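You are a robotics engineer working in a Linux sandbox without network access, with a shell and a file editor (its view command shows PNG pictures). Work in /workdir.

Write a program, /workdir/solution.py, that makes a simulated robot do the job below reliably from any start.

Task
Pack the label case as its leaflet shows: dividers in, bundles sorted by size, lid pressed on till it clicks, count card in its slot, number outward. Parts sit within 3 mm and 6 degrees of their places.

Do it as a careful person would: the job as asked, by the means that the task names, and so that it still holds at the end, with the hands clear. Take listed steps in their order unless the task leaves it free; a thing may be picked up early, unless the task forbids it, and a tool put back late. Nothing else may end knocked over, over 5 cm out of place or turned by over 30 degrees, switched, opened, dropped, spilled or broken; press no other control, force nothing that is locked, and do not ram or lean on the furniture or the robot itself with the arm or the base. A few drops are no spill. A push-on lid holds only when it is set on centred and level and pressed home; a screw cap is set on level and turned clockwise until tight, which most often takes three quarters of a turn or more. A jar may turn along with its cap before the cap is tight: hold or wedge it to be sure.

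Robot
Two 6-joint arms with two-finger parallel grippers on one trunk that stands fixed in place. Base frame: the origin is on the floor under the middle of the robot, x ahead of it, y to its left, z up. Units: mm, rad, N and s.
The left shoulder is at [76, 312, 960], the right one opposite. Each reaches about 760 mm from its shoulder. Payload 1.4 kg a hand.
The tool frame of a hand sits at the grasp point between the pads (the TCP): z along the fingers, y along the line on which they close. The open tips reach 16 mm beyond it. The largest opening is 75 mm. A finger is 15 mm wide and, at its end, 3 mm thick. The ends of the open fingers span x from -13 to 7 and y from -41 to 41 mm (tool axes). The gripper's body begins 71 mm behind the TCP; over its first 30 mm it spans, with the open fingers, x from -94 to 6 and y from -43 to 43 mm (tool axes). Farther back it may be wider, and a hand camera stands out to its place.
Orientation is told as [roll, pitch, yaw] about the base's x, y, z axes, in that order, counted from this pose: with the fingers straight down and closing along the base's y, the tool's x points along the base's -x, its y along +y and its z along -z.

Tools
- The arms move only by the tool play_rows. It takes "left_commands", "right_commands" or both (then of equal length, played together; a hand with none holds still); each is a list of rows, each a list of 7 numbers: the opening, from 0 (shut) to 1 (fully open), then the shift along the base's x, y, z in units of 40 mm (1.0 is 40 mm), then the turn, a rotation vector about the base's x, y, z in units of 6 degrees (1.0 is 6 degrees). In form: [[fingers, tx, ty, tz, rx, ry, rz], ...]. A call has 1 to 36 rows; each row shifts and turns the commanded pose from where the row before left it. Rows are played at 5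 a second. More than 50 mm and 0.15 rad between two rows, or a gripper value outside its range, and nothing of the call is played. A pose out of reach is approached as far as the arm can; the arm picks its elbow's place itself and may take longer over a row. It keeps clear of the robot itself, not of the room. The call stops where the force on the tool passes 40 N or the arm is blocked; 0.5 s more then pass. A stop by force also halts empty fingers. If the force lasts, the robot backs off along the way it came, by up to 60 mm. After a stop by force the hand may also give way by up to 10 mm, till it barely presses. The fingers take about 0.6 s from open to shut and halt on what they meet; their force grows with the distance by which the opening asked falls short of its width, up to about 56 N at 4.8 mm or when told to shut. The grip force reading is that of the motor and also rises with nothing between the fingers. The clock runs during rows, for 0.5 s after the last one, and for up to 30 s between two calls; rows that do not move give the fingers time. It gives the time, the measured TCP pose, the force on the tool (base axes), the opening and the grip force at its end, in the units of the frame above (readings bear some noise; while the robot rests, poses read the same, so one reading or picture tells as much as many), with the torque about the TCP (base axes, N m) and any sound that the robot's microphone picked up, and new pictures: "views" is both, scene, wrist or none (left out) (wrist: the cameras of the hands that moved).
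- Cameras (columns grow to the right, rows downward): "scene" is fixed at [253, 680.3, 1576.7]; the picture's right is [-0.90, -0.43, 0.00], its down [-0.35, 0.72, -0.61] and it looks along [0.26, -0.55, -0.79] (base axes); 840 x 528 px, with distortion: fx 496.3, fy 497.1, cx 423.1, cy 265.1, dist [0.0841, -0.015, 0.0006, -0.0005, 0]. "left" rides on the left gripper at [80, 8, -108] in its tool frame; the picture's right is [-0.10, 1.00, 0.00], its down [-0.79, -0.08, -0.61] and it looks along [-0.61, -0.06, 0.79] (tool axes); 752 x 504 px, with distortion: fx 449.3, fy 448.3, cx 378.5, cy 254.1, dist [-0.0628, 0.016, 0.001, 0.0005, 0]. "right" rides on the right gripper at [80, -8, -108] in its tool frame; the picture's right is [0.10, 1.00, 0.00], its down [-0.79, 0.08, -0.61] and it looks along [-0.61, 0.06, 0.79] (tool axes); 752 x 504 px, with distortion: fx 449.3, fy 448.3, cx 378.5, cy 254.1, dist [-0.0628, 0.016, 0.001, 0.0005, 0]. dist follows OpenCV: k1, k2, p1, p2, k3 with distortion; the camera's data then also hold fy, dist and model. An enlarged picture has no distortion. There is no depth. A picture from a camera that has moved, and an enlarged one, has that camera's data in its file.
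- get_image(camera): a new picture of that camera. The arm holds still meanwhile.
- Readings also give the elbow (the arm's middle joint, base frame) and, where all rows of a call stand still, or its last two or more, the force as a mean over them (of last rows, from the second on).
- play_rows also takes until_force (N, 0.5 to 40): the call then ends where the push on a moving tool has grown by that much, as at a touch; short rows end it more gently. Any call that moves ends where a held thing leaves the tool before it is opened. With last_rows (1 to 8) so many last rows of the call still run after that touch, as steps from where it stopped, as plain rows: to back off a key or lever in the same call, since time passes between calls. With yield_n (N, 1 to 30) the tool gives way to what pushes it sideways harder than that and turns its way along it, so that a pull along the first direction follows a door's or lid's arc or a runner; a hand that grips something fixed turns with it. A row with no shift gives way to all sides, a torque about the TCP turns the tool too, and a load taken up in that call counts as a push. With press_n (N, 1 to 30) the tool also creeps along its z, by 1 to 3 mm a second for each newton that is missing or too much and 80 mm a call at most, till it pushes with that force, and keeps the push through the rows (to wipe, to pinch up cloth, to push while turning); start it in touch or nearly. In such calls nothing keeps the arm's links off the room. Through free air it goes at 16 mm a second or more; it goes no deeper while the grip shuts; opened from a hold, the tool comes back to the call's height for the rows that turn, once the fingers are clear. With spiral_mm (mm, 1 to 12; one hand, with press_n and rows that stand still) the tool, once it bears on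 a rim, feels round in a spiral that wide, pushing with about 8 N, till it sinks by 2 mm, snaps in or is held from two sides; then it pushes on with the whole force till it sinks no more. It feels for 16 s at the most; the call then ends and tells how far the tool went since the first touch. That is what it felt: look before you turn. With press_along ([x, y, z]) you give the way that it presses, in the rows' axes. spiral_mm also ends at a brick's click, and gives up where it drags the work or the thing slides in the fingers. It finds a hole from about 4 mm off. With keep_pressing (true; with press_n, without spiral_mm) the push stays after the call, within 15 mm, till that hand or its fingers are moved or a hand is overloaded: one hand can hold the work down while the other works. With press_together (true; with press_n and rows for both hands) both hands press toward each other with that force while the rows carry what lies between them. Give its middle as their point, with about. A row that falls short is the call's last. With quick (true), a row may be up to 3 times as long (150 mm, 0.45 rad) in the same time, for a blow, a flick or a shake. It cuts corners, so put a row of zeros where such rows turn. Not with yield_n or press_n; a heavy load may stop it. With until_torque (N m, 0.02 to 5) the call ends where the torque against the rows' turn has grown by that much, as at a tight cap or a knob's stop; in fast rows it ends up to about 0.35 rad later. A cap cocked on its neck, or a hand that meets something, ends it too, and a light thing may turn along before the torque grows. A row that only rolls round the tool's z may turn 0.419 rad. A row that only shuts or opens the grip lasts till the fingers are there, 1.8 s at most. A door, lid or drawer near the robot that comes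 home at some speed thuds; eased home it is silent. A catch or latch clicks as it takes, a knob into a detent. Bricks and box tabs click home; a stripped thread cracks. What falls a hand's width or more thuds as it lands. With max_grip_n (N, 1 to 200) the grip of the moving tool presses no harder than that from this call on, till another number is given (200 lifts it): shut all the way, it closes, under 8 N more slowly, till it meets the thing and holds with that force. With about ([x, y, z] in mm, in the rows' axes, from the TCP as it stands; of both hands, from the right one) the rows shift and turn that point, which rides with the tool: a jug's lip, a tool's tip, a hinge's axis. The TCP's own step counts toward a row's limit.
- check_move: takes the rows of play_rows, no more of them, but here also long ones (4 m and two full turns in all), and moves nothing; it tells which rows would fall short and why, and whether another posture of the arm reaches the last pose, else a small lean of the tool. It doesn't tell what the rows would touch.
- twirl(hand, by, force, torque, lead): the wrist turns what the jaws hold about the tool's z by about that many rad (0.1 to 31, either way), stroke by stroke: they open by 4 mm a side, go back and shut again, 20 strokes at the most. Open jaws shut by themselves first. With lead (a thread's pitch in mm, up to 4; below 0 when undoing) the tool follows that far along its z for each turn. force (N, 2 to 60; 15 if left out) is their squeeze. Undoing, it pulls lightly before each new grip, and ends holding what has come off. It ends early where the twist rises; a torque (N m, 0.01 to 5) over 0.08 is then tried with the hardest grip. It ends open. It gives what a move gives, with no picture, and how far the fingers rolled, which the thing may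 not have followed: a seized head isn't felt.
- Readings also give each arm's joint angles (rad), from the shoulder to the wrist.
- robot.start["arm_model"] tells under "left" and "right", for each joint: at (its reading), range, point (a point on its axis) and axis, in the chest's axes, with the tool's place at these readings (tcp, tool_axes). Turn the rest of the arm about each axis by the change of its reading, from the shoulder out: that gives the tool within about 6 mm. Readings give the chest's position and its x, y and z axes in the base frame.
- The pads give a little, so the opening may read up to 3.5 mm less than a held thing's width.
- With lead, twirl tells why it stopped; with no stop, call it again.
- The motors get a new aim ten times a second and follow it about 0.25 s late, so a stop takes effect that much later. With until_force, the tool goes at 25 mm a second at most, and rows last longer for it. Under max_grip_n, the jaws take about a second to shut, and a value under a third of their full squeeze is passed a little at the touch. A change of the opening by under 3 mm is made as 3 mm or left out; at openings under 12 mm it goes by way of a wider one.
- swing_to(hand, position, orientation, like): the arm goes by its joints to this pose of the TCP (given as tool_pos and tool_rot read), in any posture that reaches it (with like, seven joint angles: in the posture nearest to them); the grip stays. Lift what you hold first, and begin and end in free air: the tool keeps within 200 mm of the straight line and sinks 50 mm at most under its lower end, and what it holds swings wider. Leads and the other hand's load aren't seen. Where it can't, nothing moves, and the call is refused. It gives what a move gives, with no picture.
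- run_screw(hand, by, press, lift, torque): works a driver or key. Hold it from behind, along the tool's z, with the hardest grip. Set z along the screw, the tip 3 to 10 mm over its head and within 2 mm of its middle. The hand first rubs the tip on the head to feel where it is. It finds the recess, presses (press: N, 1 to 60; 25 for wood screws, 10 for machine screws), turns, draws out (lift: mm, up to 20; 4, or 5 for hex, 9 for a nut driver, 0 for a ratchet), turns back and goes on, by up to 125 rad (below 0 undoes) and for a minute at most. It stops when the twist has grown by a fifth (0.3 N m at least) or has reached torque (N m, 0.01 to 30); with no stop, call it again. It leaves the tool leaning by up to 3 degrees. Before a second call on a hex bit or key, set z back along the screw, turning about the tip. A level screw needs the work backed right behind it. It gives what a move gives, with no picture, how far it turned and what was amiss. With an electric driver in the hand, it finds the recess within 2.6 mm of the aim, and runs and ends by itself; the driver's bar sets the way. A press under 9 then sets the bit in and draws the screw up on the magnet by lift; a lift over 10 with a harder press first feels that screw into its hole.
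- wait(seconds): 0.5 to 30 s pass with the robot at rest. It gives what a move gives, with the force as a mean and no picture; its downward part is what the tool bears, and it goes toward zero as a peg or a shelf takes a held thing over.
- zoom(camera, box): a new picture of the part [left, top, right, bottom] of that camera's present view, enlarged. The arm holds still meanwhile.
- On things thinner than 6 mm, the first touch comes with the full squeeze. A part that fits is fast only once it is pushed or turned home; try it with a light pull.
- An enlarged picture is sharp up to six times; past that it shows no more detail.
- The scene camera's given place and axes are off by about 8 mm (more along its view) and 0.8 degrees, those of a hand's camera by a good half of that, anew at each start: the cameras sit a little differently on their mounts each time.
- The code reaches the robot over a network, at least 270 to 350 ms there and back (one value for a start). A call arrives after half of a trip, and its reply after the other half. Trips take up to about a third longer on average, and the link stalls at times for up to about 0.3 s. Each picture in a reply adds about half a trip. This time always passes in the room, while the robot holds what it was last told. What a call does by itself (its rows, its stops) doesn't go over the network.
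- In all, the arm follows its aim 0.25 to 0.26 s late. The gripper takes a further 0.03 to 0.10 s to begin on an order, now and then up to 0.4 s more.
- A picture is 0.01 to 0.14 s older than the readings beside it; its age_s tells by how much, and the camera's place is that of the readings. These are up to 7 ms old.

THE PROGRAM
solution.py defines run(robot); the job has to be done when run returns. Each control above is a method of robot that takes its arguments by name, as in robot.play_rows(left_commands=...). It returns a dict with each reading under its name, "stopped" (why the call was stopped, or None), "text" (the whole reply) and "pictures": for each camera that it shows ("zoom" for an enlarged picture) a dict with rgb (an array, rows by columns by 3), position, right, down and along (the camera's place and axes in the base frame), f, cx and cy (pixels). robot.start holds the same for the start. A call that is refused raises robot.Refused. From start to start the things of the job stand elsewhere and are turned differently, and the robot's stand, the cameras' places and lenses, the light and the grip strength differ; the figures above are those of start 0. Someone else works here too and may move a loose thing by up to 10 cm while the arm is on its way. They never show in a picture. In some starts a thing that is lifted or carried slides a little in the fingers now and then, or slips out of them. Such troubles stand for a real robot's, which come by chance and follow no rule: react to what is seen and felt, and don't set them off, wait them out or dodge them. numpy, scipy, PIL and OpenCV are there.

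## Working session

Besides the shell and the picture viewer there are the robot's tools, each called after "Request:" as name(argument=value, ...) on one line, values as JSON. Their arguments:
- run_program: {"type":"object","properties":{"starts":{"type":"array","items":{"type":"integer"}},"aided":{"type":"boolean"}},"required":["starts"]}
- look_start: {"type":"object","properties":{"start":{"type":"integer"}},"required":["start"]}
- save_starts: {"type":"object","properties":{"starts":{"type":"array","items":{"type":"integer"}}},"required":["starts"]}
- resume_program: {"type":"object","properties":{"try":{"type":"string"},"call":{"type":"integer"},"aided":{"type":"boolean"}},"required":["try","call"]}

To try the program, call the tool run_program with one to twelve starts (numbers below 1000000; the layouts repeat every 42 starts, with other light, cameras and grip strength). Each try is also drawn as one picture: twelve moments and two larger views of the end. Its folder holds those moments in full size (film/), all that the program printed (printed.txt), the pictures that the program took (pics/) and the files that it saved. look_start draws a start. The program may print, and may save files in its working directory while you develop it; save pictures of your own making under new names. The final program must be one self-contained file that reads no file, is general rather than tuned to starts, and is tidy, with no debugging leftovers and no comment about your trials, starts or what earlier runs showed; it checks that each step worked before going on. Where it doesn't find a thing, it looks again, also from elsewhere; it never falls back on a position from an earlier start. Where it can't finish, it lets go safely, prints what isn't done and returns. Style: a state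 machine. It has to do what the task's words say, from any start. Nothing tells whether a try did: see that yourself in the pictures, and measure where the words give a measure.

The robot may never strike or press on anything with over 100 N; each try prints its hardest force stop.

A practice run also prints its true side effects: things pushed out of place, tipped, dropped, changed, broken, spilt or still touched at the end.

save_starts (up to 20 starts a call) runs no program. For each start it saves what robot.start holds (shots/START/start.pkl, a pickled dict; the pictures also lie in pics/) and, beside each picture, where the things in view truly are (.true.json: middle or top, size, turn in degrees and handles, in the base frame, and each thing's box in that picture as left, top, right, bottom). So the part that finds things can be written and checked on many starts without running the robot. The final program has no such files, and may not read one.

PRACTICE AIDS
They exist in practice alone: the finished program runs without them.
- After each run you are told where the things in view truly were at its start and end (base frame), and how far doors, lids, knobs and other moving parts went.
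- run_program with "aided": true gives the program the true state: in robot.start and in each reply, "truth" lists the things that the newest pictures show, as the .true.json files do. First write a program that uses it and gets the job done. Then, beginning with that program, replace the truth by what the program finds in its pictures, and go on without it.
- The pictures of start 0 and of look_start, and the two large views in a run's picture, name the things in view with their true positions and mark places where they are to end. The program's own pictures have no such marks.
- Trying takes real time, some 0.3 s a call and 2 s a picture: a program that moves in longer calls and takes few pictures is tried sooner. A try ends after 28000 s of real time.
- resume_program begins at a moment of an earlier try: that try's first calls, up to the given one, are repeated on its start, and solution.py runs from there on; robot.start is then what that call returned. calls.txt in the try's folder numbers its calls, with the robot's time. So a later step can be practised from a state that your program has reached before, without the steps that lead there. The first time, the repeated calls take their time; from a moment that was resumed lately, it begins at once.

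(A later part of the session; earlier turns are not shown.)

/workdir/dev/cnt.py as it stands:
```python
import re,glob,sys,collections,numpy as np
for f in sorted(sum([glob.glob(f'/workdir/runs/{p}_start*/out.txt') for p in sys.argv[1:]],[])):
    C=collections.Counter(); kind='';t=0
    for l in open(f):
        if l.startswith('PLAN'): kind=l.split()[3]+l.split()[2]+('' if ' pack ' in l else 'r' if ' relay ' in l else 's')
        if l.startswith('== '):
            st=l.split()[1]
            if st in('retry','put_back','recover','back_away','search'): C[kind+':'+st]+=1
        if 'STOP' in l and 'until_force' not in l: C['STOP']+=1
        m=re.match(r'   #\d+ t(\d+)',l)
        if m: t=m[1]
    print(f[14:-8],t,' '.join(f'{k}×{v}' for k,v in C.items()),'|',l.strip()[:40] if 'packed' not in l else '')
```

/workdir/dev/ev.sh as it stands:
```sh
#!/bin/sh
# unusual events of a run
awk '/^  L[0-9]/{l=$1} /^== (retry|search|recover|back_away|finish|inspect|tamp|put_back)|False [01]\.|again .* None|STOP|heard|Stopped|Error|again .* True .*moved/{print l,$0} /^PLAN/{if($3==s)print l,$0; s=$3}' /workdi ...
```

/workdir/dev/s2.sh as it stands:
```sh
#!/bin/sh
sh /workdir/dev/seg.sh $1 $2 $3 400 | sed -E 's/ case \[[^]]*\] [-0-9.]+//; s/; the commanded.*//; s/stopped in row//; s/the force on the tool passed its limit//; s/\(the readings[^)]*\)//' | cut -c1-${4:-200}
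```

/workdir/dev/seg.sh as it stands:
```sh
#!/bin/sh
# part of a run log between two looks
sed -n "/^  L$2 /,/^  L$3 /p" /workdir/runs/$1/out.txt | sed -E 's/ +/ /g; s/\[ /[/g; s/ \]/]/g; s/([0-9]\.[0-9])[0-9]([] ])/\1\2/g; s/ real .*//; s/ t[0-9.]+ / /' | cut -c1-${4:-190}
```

Request:
run_program(starts=[126,127,128,91,179,99,100,101,144,103,104,106], aided=true)

```text
start 126: the program ran to its end; ended at 759 s after 520 calls; force stops 0; side effects: none; picture: runs/025_start126/film.png
truly, at the start (base frame, mm): divider middle [650.0, 245.0, 753.0], turned 0.0 degrees; divider middle [595.0, 245.0, 753.0], turned 0.0 degrees; xxl label bundle middle [423.0, 282.0, 752.0], turned -73.0 degrees; xxxl label bundle middle [402.0, 175.0, 752.0], turned -83.0 degrees; xl label bundle middle [388.0, 116.0, 752.0], turned -27.0 degrees; xxxl label bundle middle [414.0, 19.0, 752.0], turned 25.0 degrees; xxxl label bundle middle [419.0, -89.0, 752.0], turned 157.0 degrees; xxl label bundle middle [408.0, -175.0, 752.0], turned -99.0 degrees; xl label bundle middle [374.0, -314.0, 752.0], turned 36.0 degrees; xxxl label bundle middle [531.0, -212.0, 752.0], turned -127.0 degrees; xxl label bundle middle [592.0, -223.0, 752.0], turned 14.0 degrees; count card middle [540.0, 245.0, 760.0], turned -90.0 degrees; case lid middle [500.0, 0.0, 764.0], turned -90.0 degrees; l label bundle middle [408.0, -35.0, 752.0], turned -94.0 degrees; green work board middle [535.0, 0.0, 740.0], turned -90.0 degrees; spare label bundle middle [435.0, -378.0, 742.0], turned -84.0 degrees
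truly, at the end (base frame, mm): divider middle [625.0, 76.0, 757.0], turned 90.0 degrees; divider middle [624.0, -21.0, 757.0], turned -90.0 degrees; xxl label bundle middle [624.0, 56.0, 756.0], turned -90.0 degrees; xxxl label bundle middle [624.0, -68.0, 756.0], turned -90.0 degrees; xl label bundle middle [624.0, 95.0, 756.0], turned -90.0 degrees; xxxl label bundle middle [624.0, -97.0, 756.0], turned -90.0 degrees; xxxl label bundle middle [623.0, -125.0, 756.0], turned 90.0 degrees; xxl label bundle middle [625.0, 28.0, 756.0], turned -90.0 degrees; xl label bundle middle [624.0, 123.0, 756.0], turned 90.0 degrees; xxxl label bundle middle [624.0, -40.0, 756.0], turned -90.0 degrees; xxl label bundle middle [624.0, 0.0, 756.0], turned 90.0 degrees; count card middle [574.0, -118.0, 764.0], turned -90.0 degrees; case lid middle [624.0, -1.0, 773.0], turned -90.0 degrees; small square tray middle [470.0, -490.0, 741.0], turned -90.0 degrees; spare label bundle middle [435.0, -378.0, 742.0], turned -84.0 degrees; thread reel middle [515.0, -380.0, 757.0], turned 90.0 degrees
The case is packed. [1, 1, 1, 3, 1, 1, 2, 1, 1, 1, 1, 1, 1]

start 127: the program ran to its end; ended at 576 s after 362 calls; force stops 0; side effects: none; picture: runs/025_start127/film.png
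truly, at the start (base frame, mm): divider middle [550.0, 295.0, 753.0], turned 0.0 degrees; divider middle [495.0, 295.0, 753.0], turned 0.0 degrees; xxl label bundle middle [342.0, 333.0, 752.0], turned 125.0 degrees; xxxl label bundle middle [351.0, 268.0, 752.0], turned -110.0 degrees; xl label bundle middle [308.0, 155.0, 752.0], turned -85.0 degrees; xxxl label bundle middle [272.0, 104.0, 752.0], turned -95.0 degrees; xxxl label bundle middle [316.0, -70.0, 752.0], turned -129.0 degrees; xxl label bundle middle [308.0, -125.0, 752.0], turned -99.0 degrees; xl label bundle middle [353.0, -269.0, 752.0], turned -135.0 degrees; xxxl label bundle middle [398.0, -144.0, 752.0], turned 76.0 degrees; xxl label bundle middle [476.0, -234.0, 752.0], turned -32.0 degrees; count card middle [440.0, 295.0, 760.0], turned -90.0 degrees; case lid middle [400.0, 50.0, 764.0], turned -90.0 degrees; l label bundle middle [308.0, 15.0, 752.0], turned -94.0 degrees; green work board middle [435.0, 50.0, 740.0], turned -90.0 degrees; label case middle [513.0, 50.0, 748.0], turned -90.0 degrees
truly, at the end (base frame, mm): divider middle [528.0, 126.0, 757.0], turned -90.0 degrees; divider middle [527.0, 30.0, 757.0], turned -90.0 degrees; xxl label bundle middle [526.0, 107.0, 756.0], turned 90.0 degrees; xxxl label bundle middle [526.0, 10.0, 756.0], turned -90.0 degrees; xl label bundle middle [527.0, 146.0, 756.0], turned -90.0 degrees; xxxl label bundle middle [526.0, -75.0, 756.0], turned 90.0 degrees; xxxl label bundle middle [526.0, -46.0, 756.0], turned 90.0 degrees; xxl label bundle middle [527.0, 79.0, 756.0], turned -90.0 degrees; xl label bundle middle [526.0, 175.0, 756.0], turned -90.0 degrees; xxxl label bundle middle [526.0, -18.0, 756.0], turned 90.0 degrees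; xxl label bundle middle [527.0, 50.0, 756.0], turned -90.0 degrees; count card middle [477.0, -66.0, 764.0], turned -90.0 degrees; case lid middle [527.0, 50.0, 773.0], turned -90.0 degrees; small square tray middle [370.0, -440.0, 741.0], turned -90.0 degrees; spare label bundle middle [335.0, -328.0, 742.0], turned -84.0 degrees; thread reel middle [415.0, -330.0, 757.0], turned 90.0 degrees
The case is packed. [1, 1, 1, 1, 1, 1, 1, 1, 1, 1, 1, 1, 1]

start 128: the program ran to its end; ended at 717 s after 478 calls; force stops 0; side effects: none; picture: runs/025_start128/film.png
truly, at the start (base frame, mm): divider middle [650.0, 145.0, 753.0], turned 0.0 degrees; divider middle [595.0, 145.0, 753.0], turned 0.0 degrees; xxl label bundle middle [374.0, 145.0, 752.0], turned -111.0 degrees; xxxl label bundle middle [475.0, 106.0, 752.0], turned 75.0 degrees; xl label bundle middle [376.0, 11.0, 752.0], turned 166.0 degrees; xxxl label bundle middle [423.0, -71.0, 752.0], turned -119.0 degrees; xxxl label bundle middle [371.0, -205.0, 752.0], turned 7.0 degrees; xxl label bundle middle [435.0, -262.0, 752.0], turned -168.0 degrees; xl label bundle middle [381.0, -408.0, 752.0], turned -102.0 degrees; xxxl label bundle middle [493.0, -312.0, 752.0], turned -142.0 degrees; xxl label bundle middle [560.0, -304.0, 752.0], turned 26.0 degrees; count card middle [540.0, 145.0, 760.0], turned -90.0 degrees; case lid middle [500.0, -100.0, 764.0], turned -90.0 degrees; l label bundle middle [408.0, -135.0, 752.0], turned -94.0 degrees; green work board middle [535.0, -100.0, 740.0], turned -90.0 degrees; square mast middle [647.0, 560.0, 840.0], turned -90.0 degrees
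truly, at the end (base frame, mm): divider middle [588.0, -20.0, 757.0], turned 92.0 degrees; divider middle [591.0, -116.0, 757.0], turned 92.0 degrees; xxl label bundle middle [588.0, -39.0, 756.0], turned -88.0 degrees; xxxl label bundle middle [596.0, -222.0, 756.0], turned 93.0 degrees; xl label bundle middle [587.0, 0.0, 756.0], turned -87.0 degrees; xxxl label bundle middle [593.0, -192.0, 756.0], turned -88.0 degrees; xxxl label bundle middle [592.0, -136.0, 756.0], turned -88.0 degrees; xxl label bundle middle [590.0, -96.0, 756.0], turned -88.0 degrees; xl label bundle middle [587.0, 29.0, 756.0], turned -89.0 degrees; xxxl label bundle middle [592.0, -164.0, 756.0], turned -88.0 degrees; xxl label bundle middle [590.0, -68.0, 756.0], turned 92.0 degrees; count card middle [544.0, -215.0, 764.0], turned -88.0 degrees; case lid middle [591.0, -97.0, 773.0], turned -88.0 degrees; spare label bundle middle [435.0, -478.0, 742.0], turned -84.0 degrees; small square tray middle [470.0, -590.0, 741.0], turned -90.0 degrees; thread reel middle [515.0, -480.0, 757.0], turned 90.0 degrees
The case is packed. [2, 1, 1, 1, 1, 1, 1, 1, 1, 1, 1, 1, 1]

start 91: the program ran to its end; ended at 801 s after 479 calls; force stops 0; side effects: none; picture: runs/025_start91/film.png
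truly, at the start (base frame, mm): divider middle [550.0, 195.0, 753.0], turned 0.0 degrees; divider middle [495.0, 195.0, 753.0], turned 0.0 degrees; xxl label bundle middle [349.0, 203.0, 752.0], turned -112.0 degrees; xxxl label bundle middle [273.0, 114.0, 752.0], turned 161.0 degrees; xl label bundle middle [244.0, 19.0, 744.0], turned 27.0 degrees; xxxl label bundle middle [327.0, -6.0, 752.0], turned -67.0 degrees; xxxl label bundle middle [256.0, -129.0, 748.0], turned 94.0 degrees; xxl label bundle middle [313.0, -253.0, 752.0], turned -111.0 degrees; xl label bundle middle [293.0, -319.0, 752.0], turned 99.0 degrees; xxxl label bundle middle [405.0, -285.0, 752.0], turned -85.0 degrees; xxl label bundle middle [503.0, -278.0, 752.0], turned 80.0 degrees; count card middle [440.0, 195.0, 760.0], turned -90.0 degrees; case lid middle [400.0, -50.0, 764.0], turned -90.0 degrees; l label bundle middle [308.0, -85.0, 752.0], turned -94.0 degrees; green work board middle [435.0, -50.0, 740.0], turned -90.0 degrees; label case middle [513.0, -50.0, 748.0], turned -90.0 degrees
truly, at the end (base frame, mm): divider middle [528.0, 27.0, 757.0], turned -90.0 degrees; divider middle [527.0, -70.0, 757.0], turned -90.0 degrees; xxl label bundle middle [526.0, 7.0, 756.0], turned -90.0 degrees; xxxl label bundle middle [528.0, -90.0, 756.0], turned 90.0 degrees; xl label bundle middle [526.0, 75.0, 756.0], turned 90.0 degrees; xxxl label bundle middle [527.0, -119.0, 756.0], turned -90.0 degrees; xxxl label bundle middle [527.0, -175.0, 756.0], turned 90.0 degrees; xxl label bundle middle [527.0, -51.0, 756.0], turned -90.0 degrees; xl label bundle middle [526.0, 47.0, 756.0], turned -90.0 degrees; xxxl label bundle middle [528.0, -147.0, 756.0], turned -90.0 degrees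; xxl label bundle middle [528.0, -22.0, 756.0], turned 90.0 degrees; count card middle [476.0, -167.0, 764.0], turned -90.0 degrees; case lid middle [527.0, -50.0, 773.0], turned -90.0 degrees; small square tray middle [370.0, -540.0, 741.0], turned -90.0 degrees; spare label bundle middle [335.0, -428.0, 742.0], turned -84.0 degrees; thread reel middle [415.0, -430.0, 757.0], turned 90.0 degrees
The case is packed. [1, 1, 2, 4, 1, 1, 1, 1, 1, 1, 2, 1, 1]

start 179: the program ran to its end; ended at 756 s after 470 calls; force stops 0; side effects: none; picture: runs/025_start179/film.png
truly, at the start (base frame, mm): divider middle [600.0, 245.0, 753.0], turned 0.0 degrees; divider middle [545.0, 245.0, 753.0], turned 0.0 degrees; xxl label bundle middle [360.0, 291.0, 752.0], turned -74.0 degrees; xxxl label bundle middle [324.0, 229.0, 752.0], turned 99.0 degrees; xl label bundle middle [358.0, 105.0, 752.0], turned -85.0 degrees; xxxl label bundle middle [374.0, 13.0, 752.0], turned 100.0 degrees; xxxl label bundle middle [352.0, -105.0, 752.0], turned -83.0 degrees; xxl label bundle middle [368.0, -180.0, 752.0], turned 132.0 degrees; xl label bundle middle [293.0, -255.0, 744.0], turned 164.0 degrees; xxxl label bundle middle [427.0, -200.0, 752.0], turned -12.0 degrees; xxl label bundle middle [546.0, -293.0, 752.0], turned 25.0 degrees; count card middle [490.0, 245.0, 760.0], turned -90.0 degrees; case lid middle [450.0, 0.0, 764.0], turned -90.0 degrees; l label bundle middle [358.0, -35.0, 752.0], turned -94.0 degrees; green work board middle [485.0, 0.0, 740.0], turned -90.0 degrees; label case middle [563.0, 0.0, 748.0], turned -90.0 degrees
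truly, at the end (base frame, mm): divider middle [575.0, 79.0, 757.0], turned 90.0 degrees; divider middle [574.0, -18.0, 757.0], turned -91.0 degrees; xxl label bundle middle [576.0, 60.0, 756.0], turned -90.0 degrees; xxxl label bundle middle [572.0, -122.0, 756.0], turned 89.0 degrees; xl label bundle middle [575.0, 99.0, 756.0], turned -91.0 degrees; xxxl label bundle middle [573.0, -94.0, 756.0], turned 90.0 degrees; xxxl label bundle middle [574.0, -66.0, 756.0], turned -91.0 degrees; xxl label bundle middle [574.0, 31.0, 756.0], turned 89.0 degrees; xl label bundle middle [575.0, 128.0, 756.0], turned -91.0 degrees; xxxl label bundle middle [573.0, -37.0, 756.0], turned -90.0 degrees; xxl label bundle middle [574.0, 2.0, 756.0], turned 90.0 degrees; count card middle [522.0, -113.0, 764.0], turned -90.0 degrees; case lid middle [574.0, 3.0, 773.0], turned -91.0 degrees; small square tray middle [420.0, -490.0, 741.0], turned -90.0 degrees; spare label bundle middle [385.0, -378.0, 742.0], turned -84.0 degrees; thread reel middle [465.0, -380.0, 757.0], turned 90.0 degrees
The case is packed. [1, 1, 1, 3, 1, 1, 1, 1, 1, 1, 3, 1, 1]

start 99: the program ran to its end; ended at 629 s after 404 calls; force stops 0; side effects: none; picture: runs/025_start99/film.png
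truly, at the start (base frame, mm): divider middle [600.0, 295.0, 753.0], turned 0.0 degrees; divider middle [545.0, 295.0, 753.0], turned 0.0 degrees; xxl label bundle middle [390.0, 295.0, 752.0], turned -177.0 degrees; xxxl label bundle middle [352.0, 225.0, 752.0], turned -83.0 degrees; xl label bundle middle [378.0, 178.0, 752.0], turned 101.0 degrees; xxxl label bundle middle [352.0, 85.0, 752.0], turned -95.0 degrees; xxxl label bundle middle [363.0, -29.0, 752.0], turned -90.0 degrees; xxl label bundle middle [350.0, -130.0, 752.0], turned 149.0 degrees; xl label bundle middle [349.0, -255.0, 752.0], turned 180.0 degrees; xxxl label bundle middle [424.0, -147.0, 752.0], turned 102.0 degrees; xxl label bundle middle [526.0, -208.0, 752.0], turned 126.0 degrees; count card middle [490.0, 295.0, 760.0], turned -90.0 degrees; case lid middle [450.0, 50.0, 764.0], turned -90.0 degrees; l label bundle middle [358.0, 15.0, 752.0], turned -94.0 degrees; green work board middle [485.0, 50.0, 740.0], turned -90.0 degrees; spare label bundle middle [385.0, -328.0, 742.0], turned -84.0 degrees
truly, at the end (base frame, mm): divider middle [575.0, 128.0, 757.0], turned 90.0 degrees; divider middle [574.0, 31.0, 757.0], turned -90.0 degrees; xxl label bundle middle [574.0, 108.0, 756.0], turned 90.0 degrees; xxxl label bundle middle [574.0, 11.0, 756.0], turned -90.0 degrees; xl label bundle middle [574.0, 147.0, 756.0], turned 90.0 degrees; xxxl label bundle middle [574.0, -18.0, 756.0], turned -90.0 degrees; xxxl label bundle middle [574.0, -74.0, 756.0], turned -90.0 degrees; xxl label bundle middle [574.0, 80.0, 756.0], turned -90.0 degrees; xl label bundle middle [574.0, 176.0, 756.0], turned -90.0 degrees; xxxl label bundle middle [574.0, -46.0, 756.0], turned 90.0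 degrees; xxl label bundle middle [574.0, 51.0, 756.0], turned 88.0 degrees; count card middle [523.0, -64.0, 764.0], turned -90.0 degrees; case lid middle [574.0, 51.0, 773.0], turned -90.0 degrees; small square tray middle [420.0, -440.0, 741.0], turned -90.0 degrees; spare label bundle middle [385.0, -328.0, 742.0], turned -84.0 degrees; thread reel middle [465.0, -330.0, 757.0], turned 90.0 degrees
The case is packed. [1, 1, 1, 1, 1, 1, 1, 1, 1, 1, 1, 1, 1]

start 100: the program ran to its end; ended at 616 s after 407 calls; force stops 0; side effects: none; picture: runs/025_start100/film.png
truly, at the start (base frame, mm): divider middle [550.0, 145.0, 753.0], turned 0.0 degrees; divider middle [495.0, 145.0, 753.0], turned 0.0 degrees; xxl label bundle middle [341.0, 166.0, 752.0], turned -53.0 degrees; xxxl label bundle middle [309.0, 89.0, 752.0], turned 106.0 degrees; xl label bundle middle [295.0, 27.0, 752.0], turned -7.0 degrees; xxxl label bundle middle [302.0, -65.0, 752.0], turned -95.0 degrees; xxxl label bundle middle [321.0, -238.0, 752.0], turned -60.0 degrees; xxl label bundle middle [295.0, -308.0, 752.0], turned -57.0 degrees; xl label bundle middle [304.0, -377.0, 752.0], turned 150.0 degrees; xxxl label bundle middle [405.0, -335.0, 752.0], turned -85.0 degrees; xxl label bundle middle [463.0, -381.0, 752.0], turned 157.0 degrees; count card middle [440.0, 145.0, 760.0], turned -90.0 degrees; case lid middle [400.0, -100.0, 764.0], turned -90.0 degrees; l label bundle middle [308.0, -135.0, 752.0], turned -94.0 degrees; green work board middle [435.0, -100.0, 740.0], turned -90.0 degrees; spare label bundle middle [335.0, -478.0, 742.0], turned -84.0 degrees
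truly, at the end (base frame, mm): divider middle [528.0, -23.0, 757.0], turned 90.0 degrees; divider middle [527.0, -119.0, 757.0], turned -90.0 degrees; xxl label bundle middle [528.0, -98.0, 756.0], turned -89.0 degrees; xxxl label bundle middle [528.0, -138.0, 756.0], turned 90.0 degrees; xl label bundle middle [527.0, -3.0, 756.0], turned -90.0 degrees; xxxl label bundle middle [527.0, -224.0, 756.0], turned -90.0 degrees; xxxl label bundle middle [527.0, -167.0, 756.0], turned -90.0 degrees; xxl label bundle middle [526.0, -70.0, 756.0], turned -90.0 degrees; xl label bundle middle [527.0, 26.0, 756.0], turned 90.0 degrees; xxxl label bundle middle [526.0, -196.0, 756.0], turned -90.0 degrees; xxl label bundle middle [527.0, -42.0, 756.0], turned 90.0 degrees; count card middle [477.0, -216.0, 764.0], turned -90.0 degrees; case lid middle [527.0, -99.0, 773.0], turned -90.0 degrees; spare label bundle middle [335.0, -478.0, 742.0], turned -84.0 degrees; thread reel middle [415.0, -480.0, 757.0], turned 90.0 degrees; small square tray middle [370.0, -590.0, 741.0], turned -90.0 degrees
The case is packed. [1, 1, 1, 1, 1, 1, 1, 1, 1, 1, 1, 3, 1]

start 101: the program ran to its end; ended at 763 s after 443 calls; force stops 0; side effects: none; picture: runs/025_start101/film.png
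truly, at the start (base frame, mm): divider middle [550.0, 295.0, 753.0], turned 0.0 degrees; divider middle [495.0, 295.0, 753.0], turned 0.0 degrees; xxl label bundle middle [326.0, 278.0, 752.0], turned -72.0 degrees; xxxl label bundle middle [272.0, 218.0, 752.0], turned 160.0 degrees; xl label bundle middle [327.0, 150.0, 752.0], turned -86.0 degrees; xxxl label bundle middle [331.0, 95.0, 752.0], turned -166.0 degrees; xxxl label bundle middle [330.0, -93.0, 752.0], turned -16.0 degrees; xxl label bundle middle [264.0, -138.0, 751.0], turned 70.0 degrees; xl label bundle middle [348.0, -297.0, 744.0], turned -65.0 degrees; xxxl label bundle middle [389.0, -175.0, 752.0], turned -28.0 degrees; xxl label bundle middle [512.0, -239.0, 752.0], turned 72.0 degrees; count card middle [440.0, 295.0, 760.0], turned -90.0 degrees; case lid middle [400.0, 50.0, 764.0], turned -90.0 degrees; l label bundle middle [308.0, 15.0, 752.0], turned -94.0 degrees; green work board middle [435.0, 50.0, 740.0], turned -90.0 degrees; label case middle [513.0, 50.0, 748.0], turned -90.0 degrees
truly, at the end (base frame, mm): divider middle [528.0, 127.0, 757.0], turned -90.0 degrees; divider middle [527.0, 30.0, 757.0], turned -90.0 degrees; xxl label bundle middle [527.0, 107.0, 756.0], turned -90.0 degrees; xxxl label bundle middle [527.0, 10.0, 756.0], turned 90.0 degrees; xl label bundle middle [527.0, 147.0, 756.0], turned -90.0 degrees; xxxl label bundle middle [528.0, -75.0, 756.0], turned 90.0 degrees; xxxl label bundle middle [527.0, -46.0, 756.0], turned -90.0 degrees; xxl label bundle middle [528.0, 50.0, 756.0], turned 90.0 degrees; xl label bundle middle [528.0, 175.0, 756.0], turned 90.0 degrees; xxxl label bundle middle [526.0, -18.0, 756.0], turned -90.0 degrees; xxl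 label bundle middle [527.0, 79.0, 756.0], turned 90.0 degrees; count card middle [477.0, -66.0, 764.0], turned -90.0 degrees; case lid middle [528.0, 50.0, 773.0], turned -90.0 degrees; small square tray middle [370.0, -440.0, 741.0], turned -90.0 degrees; spare label bundle middle [335.0, -328.0, 742.0], turned -83.0 degrees; thread reel middle [415.0, -330.0, 757.0], turned 90.0 degrees
The case is packed. [1, 1, 1, 3, 1, 1, 4, 1, 1, 1, 1, 1, 1]

start 144: the program ran to its end; ended at 872 s after 507 calls; force stops 0; side effects: none; picture: runs/025_start144/film.png
truly, at the start (base frame, mm): divider middle [500.0, 295.0, 753.0], turned 0.0 degrees; divider middle [445.0, 295.0, 753.0], turned 0.0 degrees; xxl label bundle middle [306.0, 316.0, 752.0], turned 132.0 degrees; xxxl label bundle middle [278.0, 247.0, 752.0], turned 67.0 degrees; xl label bundle middle [198.0, 174.0, 744.0], turned -6.0 degrees; xxxl label bundle middle [252.0, 85.0, 752.0], turned -95.0 degrees; xxxl label bundle middle [215.0, -44.0, 751.0], turned 98.0 degrees; xxl label bundle middle [230.0, -100.0, 752.0], turned 91.0 degrees; xl label bundle middle [280.0, -196.0, 752.0], turned 151.0 degrees; xxxl label bundle middle [348.0, -193.0, 752.0], turned 111.0 degrees; xxl label bundle middle [426.0, -189.0, 752.0], turned -150.0 degrees; count card middle [390.0, 295.0, 760.0], turned -90.0 degrees; case lid middle [350.0, 50.0, 764.0], turned -90.0 degrees; l label bundle middle [258.0, 15.0, 752.0], turned -94.0 degrees; green work board middle [385.0, 50.0, 740.0], turned -90.0 degrees; label case middle [463.0, 50.0, 748.0], turned -90.0 degrees
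truly, at the end (base frame, mm): divider middle [477.0, 126.0, 757.0], turned -90.0 degrees; divider middle [477.0, 29.0, 757.0], turned -90.0 degrees; xxl label bundle middle [476.0, 107.0, 756.0], turned 90.0 degrees; xxxl label bundle middle [477.0, -47.0, 756.0], turned 90.0 degrees; xl label bundle middle [476.0, 175.0, 756.0], turned -90.0 degrees; xxxl label bundle middle [476.0, -19.0, 756.0], turned -90.0 degrees; xxxl label bundle middle [478.0, -75.0, 756.0], turned 90.0 degrees; xxl label bundle middle [476.0, 77.0, 756.0], turned 90.0 degrees; xl label bundle middle [476.0, 146.0, 756.0], turned -90.0 degrees; xxxl label bundle middle [477.0, 10.0, 756.0], turned 90.0 degrees; xxl label bundle middle [477.0, 49.0, 756.0], turned -90.0 degrees; count card middle [427.0, -67.0, 764.0], turned -89.0 degrees; case lid middle [477.0, 49.0, 773.0], turned -90.0 degrees; small square tray middle [320.0, -440.0, 741.0], turned -90.0 degrees; thread reel middle [365.0, -330.0, 757.0], turned 90.0 degrees; spare label bundle middle [285.0, -328.0, 742.0], turned -84.0 degrees
The case is packed. [1, 1, 1, 4, 1, 1, 1, 1, 2, 2, 3, 1, 1]

start 103: the program ran to its end; ended at 652 s after 428 calls; force stops 0; side effects: none; picture: runs/025_start103/film.png
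truly, at the start (base frame, mm): divider middle [600.0, 145.0, 753.0], turned 0.0 degrees; divider middle [545.0, 145.0, 753.0], turned 0.0 degrees; xxl label bundle middle [404.0, 163.0, 752.0], turned -157.0 degrees; xxxl label bundle middle [369.0, 64.0, 752.0], turned 46.0 degrees; xl label bundle middle [312.0, -4.0, 750.0], turned 135.0 degrees; xxxl label bundle middle [352.0, -65.0, 752.0], turned -95.0 degrees; xxxl label bundle middle [359.0, -225.0, 752.0], turned 61.0 degrees; xxl label bundle middle [340.0, -286.0, 752.0], turned -49.0 degrees; xl label bundle middle [427.0, -403.0, 752.0], turned 18.0 degrees; xxxl label bundle middle [444.0, -331.0, 752.0], turned -174.0 degrees; xxl label bundle middle [581.0, -334.0, 752.0], turned 109.0 degrees; count card middle [490.0, 145.0, 760.0], turned -90.0 degrees; case lid middle [450.0, -100.0, 764.0], turned -90.0 degrees; l label bundle middle [358.0, -135.0, 752.0], turned -94.0 degrees; green work board middle [485.0, -100.0, 740.0], turned -90.0 degrees; label case middle [563.0, -100.0, 748.0], turned -90.0 degrees
truly, at the end (base frame, mm): divider middle [571.0, -20.0, 757.0], turned 90.0 degrees; divider middle [572.0, -117.0, 757.0], turned 90.0 degrees; xxl label bundle middle [572.0, -96.0, 756.0], turned 91.0 degrees; xxxl label bundle middle [571.0, -164.0, 756.0], turned 90.0 degrees; xl label bundle middle [570.0, -1.0, 756.0], turned -89.0 degrees; xxxl label bundle middle [571.0, -192.0, 756.0], turned -90.0 degrees; xxxl label bundle middle [572.0, -222.0, 756.0], turned 91.0 degrees; xxl label bundle middle [571.0, -40.0, 756.0], turned -89.0 degrees; xl label bundle middle [570.0, 28.0, 756.0], turned 90.0 degrees; xxxl label bundle middle [571.0, -136.0, 756.0], turned 90.0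 degrees; xxl label bundle middle [570.0, -68.0, 756.0], turned 91.0 degrees; count card middle [522.0, -214.0, 764.0], turned -90.0 degrees; case lid middle [571.0, -96.0, 773.0], turned -89.0 degrees; spare label bundle middle [385.0, -478.0, 742.0], turned -84.0 degrees; small square tray middle [420.0, -590.0, 741.0], turned -90.0 degrees; thread reel middle [465.0, -480.0, 757.0], turned 90.0 degrees
The case is packed. [1, 1, 1, 1, 1, 1, 1, 1, 1, 1, 1, 1, 1]

start 104: the program ran to its end; ended at 627 s after 439 calls; force stops 0; side effects: none; picture: runs/025_start104/film.png
truly, at the start (base frame, mm): divider middle [600.0, 345.0, 753.0], turned 0.0 degrees; divider middle [545.0, 345.0, 753.0], turned 0.0 degrees; xxl label bundle middle [427.0, 355.0, 752.0], turned -106.0 degrees; xxxl label bundle middle [379.0, 298.0, 752.0], turned 106.0 degrees; xl label bundle middle [370.0, 209.0, 752.0], turned 29.0 degrees; xxxl label bundle middle [324.0, 144.0, 752.0], turned 109.0 degrees; xxxl label bundle middle [350.0, -20.0, 752.0], turned -96.0 degrees; xxl label bundle middle [353.0, -101.0, 752.0], turned -79.0 degrees; xl label bundle middle [389.0, -202.0, 752.0], turned 136.0 degrees; xxxl label bundle middle [454.0, -124.0, 752.0], turned 45.0 degrees; xxl label bundle middle [523.0, -164.0, 752.0], turned 18.0 degrees; count card middle [490.0, 345.0, 760.0], turned -90.0 degrees; case lid middle [450.0, 100.0, 764.0], turned -90.0 degrees; l label bundle middle [358.0, 65.0, 752.0], turned -94.0 degrees; green work board middle [485.0, 100.0, 740.0], turned -90.0 degrees; spare label bundle middle [385.0, -278.0, 742.0], turned -84.0 degrees
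truly, at the end (base frame, mm): divider middle [575.0, 177.0, 757.0], turned -90.0 degrees; divider middle [577.0, 80.0, 757.0], turned -90.0 degrees; xxl label bundle middle [576.0, 158.0, 756.0], turned -90.0 degrees; xxxl label bundle middle [577.0, 61.0, 756.0], turned 90.0 degrees; xl label bundle middle [575.0, 196.0, 756.0], turned 90.0 degrees; xxxl label bundle middle [577.0, -25.0, 756.0], turned 91.0 degrees; xxxl label bundle middle [576.0, 4.0, 756.0], turned -89.0 degrees; xxl label bundle middle [575.0, 130.0, 756.0], turned -90.0 degrees; xl label bundle middle [575.0, 226.0, 756.0], turned 91.0 degrees; xxxl label bundle middle [576.0, 32.0, 756.0], turned 90.0 degrees; xxl label bundle middle [577.0, 101.0, 756.0], turned 90.0 degrees; count card middle [526.0, -16.0, 764.0], turned -90.0 degrees; case lid middle [576.0, 100.0, 773.0], turned -90.0 degrees; small square tray middle [420.0, -390.0, 741.0], turned -90.0 degrees; spare label bundle middle [385.0, -278.0, 742.0], turned -84.0 degrees; thread reel middle [465.0, -280.0, 757.0], turned 90.0 degrees
The case is packed. [1, 1, 2, 2, 1, 1, 1, 1, 1, 1, 1, 1, 1]

start 106: the program ran to its end; ended at 701 s after 419 calls; force stops 0; side effects: none; picture: runs/025_start106/film.png
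truly, at the start (base frame, mm): divider middle [500.0, 295.0, 753.0], turned 0.0 degrees; divider middle [445.0, 295.0, 753.0], turned 0.0 degrees; xxl label bundle middle [305.0, 358.0, 752.0], turned 37.0 degrees; xxxl label bundle middle [252.0, 225.0, 752.0], turned -83.0 degrees; xl label bundle middle [236.0, 167.0, 752.0], turned 119.0 degrees; xxxl label bundle middle [233.0, 85.0, 752.0], turned -153.0 degrees; xxxl label bundle middle [286.0, -52.0, 752.0], turned 176.0 degrees; xxl label bundle middle [227.0, -132.0, 752.0], turned 125.0 degrees; xl label bundle middle [283.0, -243.0, 752.0], turned -38.0 degrees; xxxl label bundle middle [355.0, -162.0, 752.0], turned 123.0 degrees; xxl label bundle middle [446.0, -224.0, 752.0], turned 52.0 degrees; count card middle [390.0, 295.0, 760.0], turned -90.0 degrees; case lid middle [350.0, 50.0, 764.0], turned -90.0 degrees; l label bundle middle [258.0, 15.0, 752.0], turned -94.0 degrees; green work board middle [385.0, 50.0, 740.0], turned -90.0 degrees; label case middle [463.0, 50.0, 748.0], turned -90.0 degrees
truly, at the end (base frame, mm): divider middle [477.0, 126.0, 757.0], turned -90.0 degrees; divider middle [477.0, 30.0, 757.0], turned -90.0 degrees; xxl label bundle middle [477.0, 107.0, 756.0], turned 90.0 degrees; xxxl label bundle middle [476.0, -75.0, 756.0], turned -90.0 degrees; xl label bundle middle [477.0, 146.0, 756.0], turned 90.0 degrees; xxxl label bundle middle [476.0, -46.0, 756.0], turned 90.0 degrees; xxxl label bundle middle [476.0, -17.0, 756.0], turned 90.0 degrees; xxl label bundle middle [477.0, 78.0, 756.0], turned 90.0 degrees; xl label bundle middle [476.0, 176.0, 756.0], turned 90.0 degrees; xxxl label bundle middle [476.0, 11.0, 756.0], turned 90.0 degrees; xxl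 label bundle middle [477.0, 50.0, 756.0], turned 89.0 degrees; count card middle [426.0, -66.0, 764.0], turned -90.0 degrees; case lid middle [477.0, 50.0, 773.0], turned -90.0 degrees; small square tray middle [320.0, -440.0, 741.0], turned -90.0 degrees; thread reel middle [365.0, -330.0, 757.0], turned 90.0 degrees; spare label bundle middle [285.0, -328.0, 742.0], turned -84.0 degrees
The case is packed. [1, 1, 1, 1, 1, 1, 1, 1, 1, 1, 3, 1, 1]
```

```bash
cd /workdir/dev && cp -r src src_bak7 && cp packer.py good_025.py && python cnt.py 025; sh ev.sh 025_start100 130;  sh ev.sh 025_start101 130; sh ev.sh 025_start144 130; sh ev.sh 025_start179 130;  sh ev.sh 025_start106 130
```

```text
025_start100 615 :search×6 lid11:search×2 card12:retry×1 | 
025_start101 763 :search×6 xxl6:back_away×2 | 
025_start103 652 :search×6 | 
025_start104 626 :search×6 STOP×1 xl2:recover×1 xl2:search×1 | 
025_start106 701 :search×6 xxxl10:put_back×1 | 
025_start126 758 :search×6 xl3:retry×2 xl3:put_back×2 xxl6:put_back×1 | 
025_start127 575 :search×7 | 
025_start128 717 :search×6 divider0r:retry×1 | 
025_start144 872 :search×7 xl3r:search×1 xxxl8:back_away×1 xxxl10:back_away×1 | 
025_start179 755 :search×6 xxxl10:search×1 xxxl10:put_back×1 | 
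025_start91 800 :search×6 xl3r:search×1 | 
025_start99 628 :search×6 | 
L8 again cloth False 0.00/72 at [-333 -169 3 ] [90 0 90] moved [0 0 0] [0 0 0] 
L8 == search #21 
L8 PLAN step 0 divider at [-33 245 13] right w 2 gap 7 pack cost 3 grip [0 -39 0] skew 6
L104 == inspect #313 
L106 again lid False 0.12/373 at [-127 0 12] [0 0 0] ERR [-27 56 0]
L106 == search #317 
L109 PLAN step 11 lid at [-116 -56 10] right w 56 gap 7 pack cost 0 grip [0 -12 0] skew 0
L110 again lid False 0.00/485 at [-116 -56 10] [0 0 0] ERR [-16 -0 -1]
L110 == search #327 
L111 PLAN step 11 lid at [-99 -56 12] right w 56 gap 7 pack cost 0 grip [0 -12 0] skew 0
L119 #357 t537 r n15 g0 d [0 0 0] w 55 58  {'press_n': 26, 'press_along': [0, 0, -1]} EXTRA {'heard': 'snap'}
L126 == retry #381 
L132 == inspect #404 
L133 == finish #406 
L9 == search #23 
L9 PLAN step 0 divider at [-33 245 13] left w 2 gap 7 pack cost 1 grip [0 -18 0] skew 0
L33 PLAN step 3 xl at [11 -213 14] right w 44 gap 7 relay cost 6 grip [0 -60 -90] skew 0
L38 PLAN step 3 xl at [-209 115 12] left w 27 gap 7 pack cost 1 grip [0 -6 180] skew 0
L65 == back_away #213 
L66 PLAN step 6 xxl at [-263 -188 12] right w 27 gap 7 pack cost 5 grip [0 -33 0] skew 6
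L67 == back_away #223 
L68 PLAN step 6 xxl at [-263 -188 12] right w 27 gap 7 relay cost 5 grip [0 27 180] skew 0
L73 PLAN step 6 xxl at [-209 -214 12] left w 27 gap 7 pack cost 2 grip [0 -18 180] skew 0
L120 == inspect #384 
L129 #414 t710 l n15 g0 d [0 0 0] w 55 54  {'press_n': 26, 'press_along': [0, 0, -1]} EXTRA {'heard': 'snap'}
L135 == inspect #440 
L136 == finish #442 
L1 again lid False 0.20/286 at [-126 -99 12] [-0 -0 -0] ERR [0 -99 0]
L8 again xl None 0.00/20 at [-278 125 3 ] [90 0 84] ERR [0 1 -0]
L10 again cloth None 0.00/0 at [-319 -32 3 ] [90 0 90] moved [0 0 0] [0 0 0] 
L11 again cloth False 0.16/94 at [-319 -32 3 ] [90 0 90] moved [0 0 0] [0 0 0] 
L11 == search #28 
L11 PLAN step 0 divider at [-33 245 13] left w 2 gap 7 pack cost 0 grip [0 -6 0] skew 0
L34 PLAN step 3 xl at [-208 109 12] right w 44 gap 7 relay cost 10 grip [180 40 -90] skew 0
L39 again xl False 0.31/94 at [16 -209 13 ] [90 0 20] ERR [2 -10 -0]
L40 again xl False 0.17/127 at [16 -209 13 ] [90 0 20] ERR [2 -10 -0]
L41 again xl False 0.21/122 at [16 -209 13 ] [90 0 20] ERR [2 -10 -0]
L42 again xl False 0.20/105 at [16 -209 13 ] [90 0 20] ERR [2 -10 -0]
L42 == search #144 
L44 PLAN step 3 xl at [13 -199 14] right w 44 gap 7 relay cost 5 grip [0 -50 -90] skew 0
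L49 PLAN step 3 xl at [-209 98 12] left w 27 gap 7 pack cost 0 grip [0 0 180] skew 0
L95 == back_away #306 
L96 PLAN step 8 xxxl at [-225 36 12] right w 27 gap 7 pack cost 2 grip [0 -3 180] skew 0
L113 PLAN step 9 xxxl at [-200 -185 12] right w 27 gap 7 pack cost 1 grip [0 -6 180] skew 0
L125 == back_away #400 
L126 PLAN step 10 xxxl at [-263 -94 11] left w 27 gap 7 relay cost 5 grip [0 27 180] skew 0
L131 PLAN step 10 xxxl at [-201 -186 12] right w 27 gap 7 pack cost 1 grip [0 0 180] skew 0
L140 == inspect #447 
L150 #478 t819 l n15 g0 d [0 0 0] w 55 51  {'press_n': 26, 'press_along': [0, 0, -1]} EXTRA {'heard': 'snap'}
L156 == inspect #504 
L157 == finish #506 
L8 == search #21 
L8 PLAN step 0 divider at [-33 245 13] left w 2 gap 7 pack cost 2 grip [0 -33 0] skew 0
L34 PLAN step 3 xl at [-202 -266 14] right w 44 gap 7 relay cost 5 grip [0 -60 90] skew 0
L39 PLAN step 3 xl at [-166 212 12] left w 27 gap 7 pack cost 0 grip [0 -18 0] skew 0
L107 again xxxl False 0.00/178 at [-253 229 11] [-0 0 9] ERR [-96 0 -0 ]
L107 == search #323 
L108 PLAN step 10 xxxl at [-155 229 12] right w 27 gap 7 pack cost 3 grip [0 -48 0] skew 6
L110 == put_back #335 
L114 PLAN step 10 xxxl at [-178 224 12] right w 27 gap 7 pack cost 3 grip [0 -33 0] skew 6
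L126 == inspect #380 
L137 #413 t656 l n15 g0 d [0 0 0] w 55 53  {'press_n': 26, 'press_along': [0, 0, -1]} EXTRA {'heard': 'snap'}
L140 PLAN step 12 card at [-88 245 20] left w 2 gap 7 pack cost 0 grip [0 -12 180] skew 0
L147 == inspect #467 
L148 == finish #469 
L8 again cloth False 0.00/38 at [-319 -40 3 ] [90 0 90] moved [0 0 0] [0 0 0] 
L8 == search #21 
L8 PLAN step 0 divider at [-33 245 13] left w 2 gap 7 pack cost 0 grip [0 -9 0] skew 0
L96 == put_back #292 
L100 again xxxl False 0.14/143 at [-204 177 12 ] [0 0 160] ERR [-2 -8 0 ]
L101 PLAN step 10 xxxl at [-201 186 12] left w 27 gap 7 relay cost 5 grip [0 0 180] skew 0
L106 PLAN step 10 xxxl at [-208 -131 12] right w 27 gap 7 pack cost 1 grip [0 -21 0] skew 0
L116 == inspect #353 
L126 #384 t642 l n15 g0 d [0 0 0] w 55 50  {'press_n': 26, 'press_along': [0, 0, -1]} EXTRA {'heard': 'snap'}
L135 == inspect #416 
L136 == finish #418 
```

```bash
cd /workdir/dev && f(){ sh s2.sh $1 $2 $3 600 | sed -E 's/( h[0-9.]+\/[0-9]+ h[0-9.]+\/[0-9]+)( h[0-9.]+\/[0-9]+)+/\1.../' | cut -c1-210; }; f 025_start179 108 110; echo; grep -n put_back -B3 ../runs/025_start126/out.txt ../runs/025_start106/out.txt | sed -E 's/^[^ ]* //; s/ +/ /g; s/( h[0-9.]+\/[0-9]+ h[0-9.]+\/[0-9]+)( h[0-9.]+\/[0-9]+)+/\1.../' | cut -c1-230; grep PLAN ../runs/025_start126/out.txt | sed -E 's/ +/ /g' | sed -n '6,13p'; grep PLAN ../runs/025_start106/out.txt | sed -E 's/ +/ /g' | sed -n 11p
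```

```text
 L108 #326 tool [-273.7 230.5 170.3] lag 0.3 b0.78/364 c0.78/203
 new xxxl [-155.2 228.8 12.] [0. -0. 11.] True ERR [0.4 -0.1 -0.]
== choose #326
PLAN step 10 xxxl at [-155. 229. 12.] right w 27.8 gap 7.0 pack cost 3.9 grip [0. -48. 0.] skew 6 target [0. -125. 16.] [0. 0. 0.]
== approach #326
 #327 l n13 g75 d [-4.5 297.7 44.5] w 75.0 0.1 F [-0.8, -1.3, -1.6] 
 #328 r n29 g42 d [128.0 739.5 -155.8] w 42.0 0.0 F [2.8, 5.6, -1.0] 
 L109 #329 tool [-162.4 223.0 62.0] lag 0.4 b0.76/178 c0.91/216
 again xxxl True 0.86/146 at [-155. 228.8 11.9] [-0. 0. 11.] moved [0.2 0.0 -0.0] [-0. 0. 0.] ERR [0.6 -0.1 -0.1]
== grasp #329
 #330 r n2 g42 d [0.4 1.5 -8.0] w 42.0 0.0 F [-0.9, -3.2, -0.1] 
 #331 r n4 g42 d [-0.5 2.4 -22.1] w 42.0 0.0 F [-0.2, 0.5, 1.2] {'until_force': 15} 
 #332 r n2 g0 d [0. 0. 0.] w 27.0 32.5 F [-0.4, 0.7, 1.6] {'max_grip_n': 35} 
 #333 r n4 g0 d [0.6 -1.5 18.8] w 27.0 32.3 F [0.7, 0.3, -1.0] 
== carry #333
 #334 r n17 g0 d [149.7 -349.7 14.5] w 27.0 32.2 F [0.4, 0.1, 1.2] 
 L110 #335 tool [-11.7 -124.5 69.9] lag 1.0 b1.00/25 c0.75/205 h0.33/123 h0.50/127... off [-1.9 -0.4 32.1] [-0.3 0.2 -0.4] slide [1.9 0.0 0.8] 0.3 ERR [0.1 1.4 -0.8]

retry #126 real 370 cpu 26
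 #127 t217.1 l n3 g0 d [-0.71 0.21 15.02] w 27.0 32.2 F [-0.1, -0.4, -0.6] 
carry #127 real 373 cpu 26
put_back #127 real 373 cpu 26
--
retry #146 real 420 cpu 29
 #147 t250.6 l n3 g0 d [-1.28 -0.52 15.48] w 27.0 31.8 F [1.8, -1.1, -1.3] 
carry #147 real 423 cpu 29
put_back #147 real 423 cpu 29
--
carry #271 real 685 cpu 43
 #272 t415.7 r n14 g0 d [ -6.83 250.75 26.04] w 27.0 31.9 F [-5.6, -4.6, 0.2] 
 L82 #273 tool [-45.68 29.37 69.83] lag 1.1 case [-37.88 29.08] 0.67 b0.96/71 c0.94/414 h0.29/126 h0.40/126... off [-1.75 0.15 32.67] [-0.21 0.17 0.26] slide [ 0.63 -0.43 -0.08] 0.1 ERR [-0. 1. 0.7]
put_back #273 real 692 cpu 43
--
carry #290 real 770 cpu 44
 #291 t474.4 r n17 g0 d [ 219.84 -292.25 16.3 ] w 27.9 32.3 F [-5.1, -2.1, -0.4] 
 L96 #292 tool [ -3.18 -125.7 68.8 ] lag -0.9 case [-0.74 0.71] 0.00 b1.00/55 c0.89/299 h0.30/133 h0.45/133... off [-0.82 -0.67 31.46] [-0.17 0.19 -0.38] slide [-0.41 0.4 0.15] -0.2 ERR [ 0.1 2.7 -0.5]
put_back #292 real 779 cpu 45
PLAN step 3 xl at [-253. -314. 12.] left w 27.8 gap 7.0 pack cost 3.65 grip [ 0. -51. 180.] skew 0 target [ 0. 125. 16.] [ 0. 0. 180.]
PLAN step 3 xl at [-251. -314. 12.] left w 27.8 gap 7.0 pack cost 3.77 grip [ 0. -51. 180.] skew 0 target [ 0. 125. 16.] [ 0. 0. 180.]
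PLAN step 3 xl at [-250. -313. 12.] left w 27.8 gap 7.0 pack cost 3.76 grip [ 0. -51. 180.] skew 0 target [ -0. 125. 16.] [ 0. 0. 180.]
PLAN step 4 xxl at [-205. 282. 12.] left w 27.8 gap 7.0 pack cost 2.40 grip [ 0. -24. 0.] skew 0 target [ 0. 57. 16.] [0. 0. 0.]
PLAN step 5 xxl at [-219. -174. 12.] left w 27.8 gap 7.0 pack cost 2.42 grip [ 0. -33. 180.] skew 0 target [ 0. 28. 16.] [ 0. 0. 180.]
PLAN step 6 xxl at [ -36. -223. 12.] right w 27.8 gap 7.0 pack cost 4.38 grip [ 0. -39. 180.] skew 6 target [ 0. -0. 16.] [ 0. 0. 180.]
PLAN step 6 xxl at [ 2. -249. 12.] right w 27.8 gap 7.0 pack cost 5.48 grip [ 0. -39. 180.] skew 0 target [ 0. -0. 16.] [ 0. 0. 180.]
PLAN step 7 xxxl at [ -96. -212. 12.] right w 27.8 gap 7.0 pack cost 2.99 grip [ 0. -33. 180.] skew 0 target [ 0. -40. 16.] [ 0. 0. 180.]
PLAN step 10 xxxl at [-225. 176. 12.] right w 27.8 gap 7.0 pack cost 4.91 grip [ 0. -9. 0.] skew 11 target [ 0. -125. 16.] [0. 0. 0.]
```

```bash
cd /workdir && ls dev dev/src && cat dev/live.sh dev/build.sh && cat solution.py && wc -l dev/src/*.py
```

```text
dev:
P1.pkl
V.pkl
V2.pkl
__pycache__
a1.py
a2.py
a3.py
b1.py
ba.pkl
ba0.py
ba1.py
ba_model.py
ba_out.pkl
build.sh
c1.py
c2.py
c3.py
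c4.py
cal0.py
cal1.py
cal2.py
cnt.py
d1.py
d2.py
d3.py
dbg.py
ed.py
ev.sh
ex.py
ex2.py
f0.py
f1.py
f2.py
f3.py
faces.pkl
found.pkl
good_024.py
good_025.py
hl.py
kin.py
l1.pkl
l1.py
l2.py
l3.py
l4.py
leaf.py
lg.py
live
live.sh
m2.py
m3.py
mont.py
p1.py
packer.py
plot.py
q.py
r1.py
rp.py
s1.py
s2.py
s2.sh
seg.sh
self.pkl
self2.pkl
sh.sh
sl.py
sl2.py
src
src_bak1
src_bak2
src_bak3
src_bak4
src_bak5
src_bak6
src_bak7
stub.py
t1.py
t2.py
t3.py
t4.py
t4.sh
t5.py
t6.py
t7.py
t8.py
tab.py
top.py
tr.py
vis0.py
wrap.py
z1.py
z2.py
z3.py
z4.py
z5.py
z6.py
z7.py
z8.py
z9.py

dev/src:
10_geometry.py
20_parts.py
30_vision.py
40_arm.py
50_workplace.py
60_planning.py
70_packer.py
#!/bin/sh
# builds, and freezes a copy for the next batch
sh /workdir/dev/build.sh; mkdir -p /workdir/dev/live; cp /workdir/dev/packer.py /workdir/dev/wrap.py /workdir/dev/live/
cat > /workdir/solution.py <<'F'
import sys,os,importlib.util
os.environ.setdefault('OMP_NUM_THREADS','1'); os.environ.setdefault('OPENBLAS_NUM_THREADS','1'); sys.path.insert(0,'/workdir/dev')
for n in('packer','wrap'):
    s=importlib.util.spec_from_file_location(n,f'/workdir/dev/live/{n}.py'); m=sys.modules[n]=importlib.util.module_from_spec(s); s.loader.exec_module(m)
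def run(robot): m.run_logged(robot)
F
#!/bin/sh
cat /workdir/dev/src/*.py > /workdir/dev/packer.py
import sys,os,importlib.util
os.environ.setdefault('OMP_NUM_THREADS','1'); os.environ.setdefault('OPENBLAS_NUM_THREADS','1'); sys.path.insert(0,'/workdir/dev')
for n in('packer','wrap'):
    s=importlib.util.spec_from_file_location(n,f'/workdir/dev/live/{n}.py'); m=sys.modules[n]=importlib.util.module_from_spec(s); s.loader.exec_module(m)
def run(robot): m.run_logged(robot)
   72 dev/src/10_geometry.py
  158 dev/src/20_parts.py
  325 dev/src/30_vision.py
  209 dev/src/40_arm.py
  227 dev/src/50_workplace.py
  282 dev/src/60_planning.py
  472 dev/src/70_packer.py
 1745 total
```

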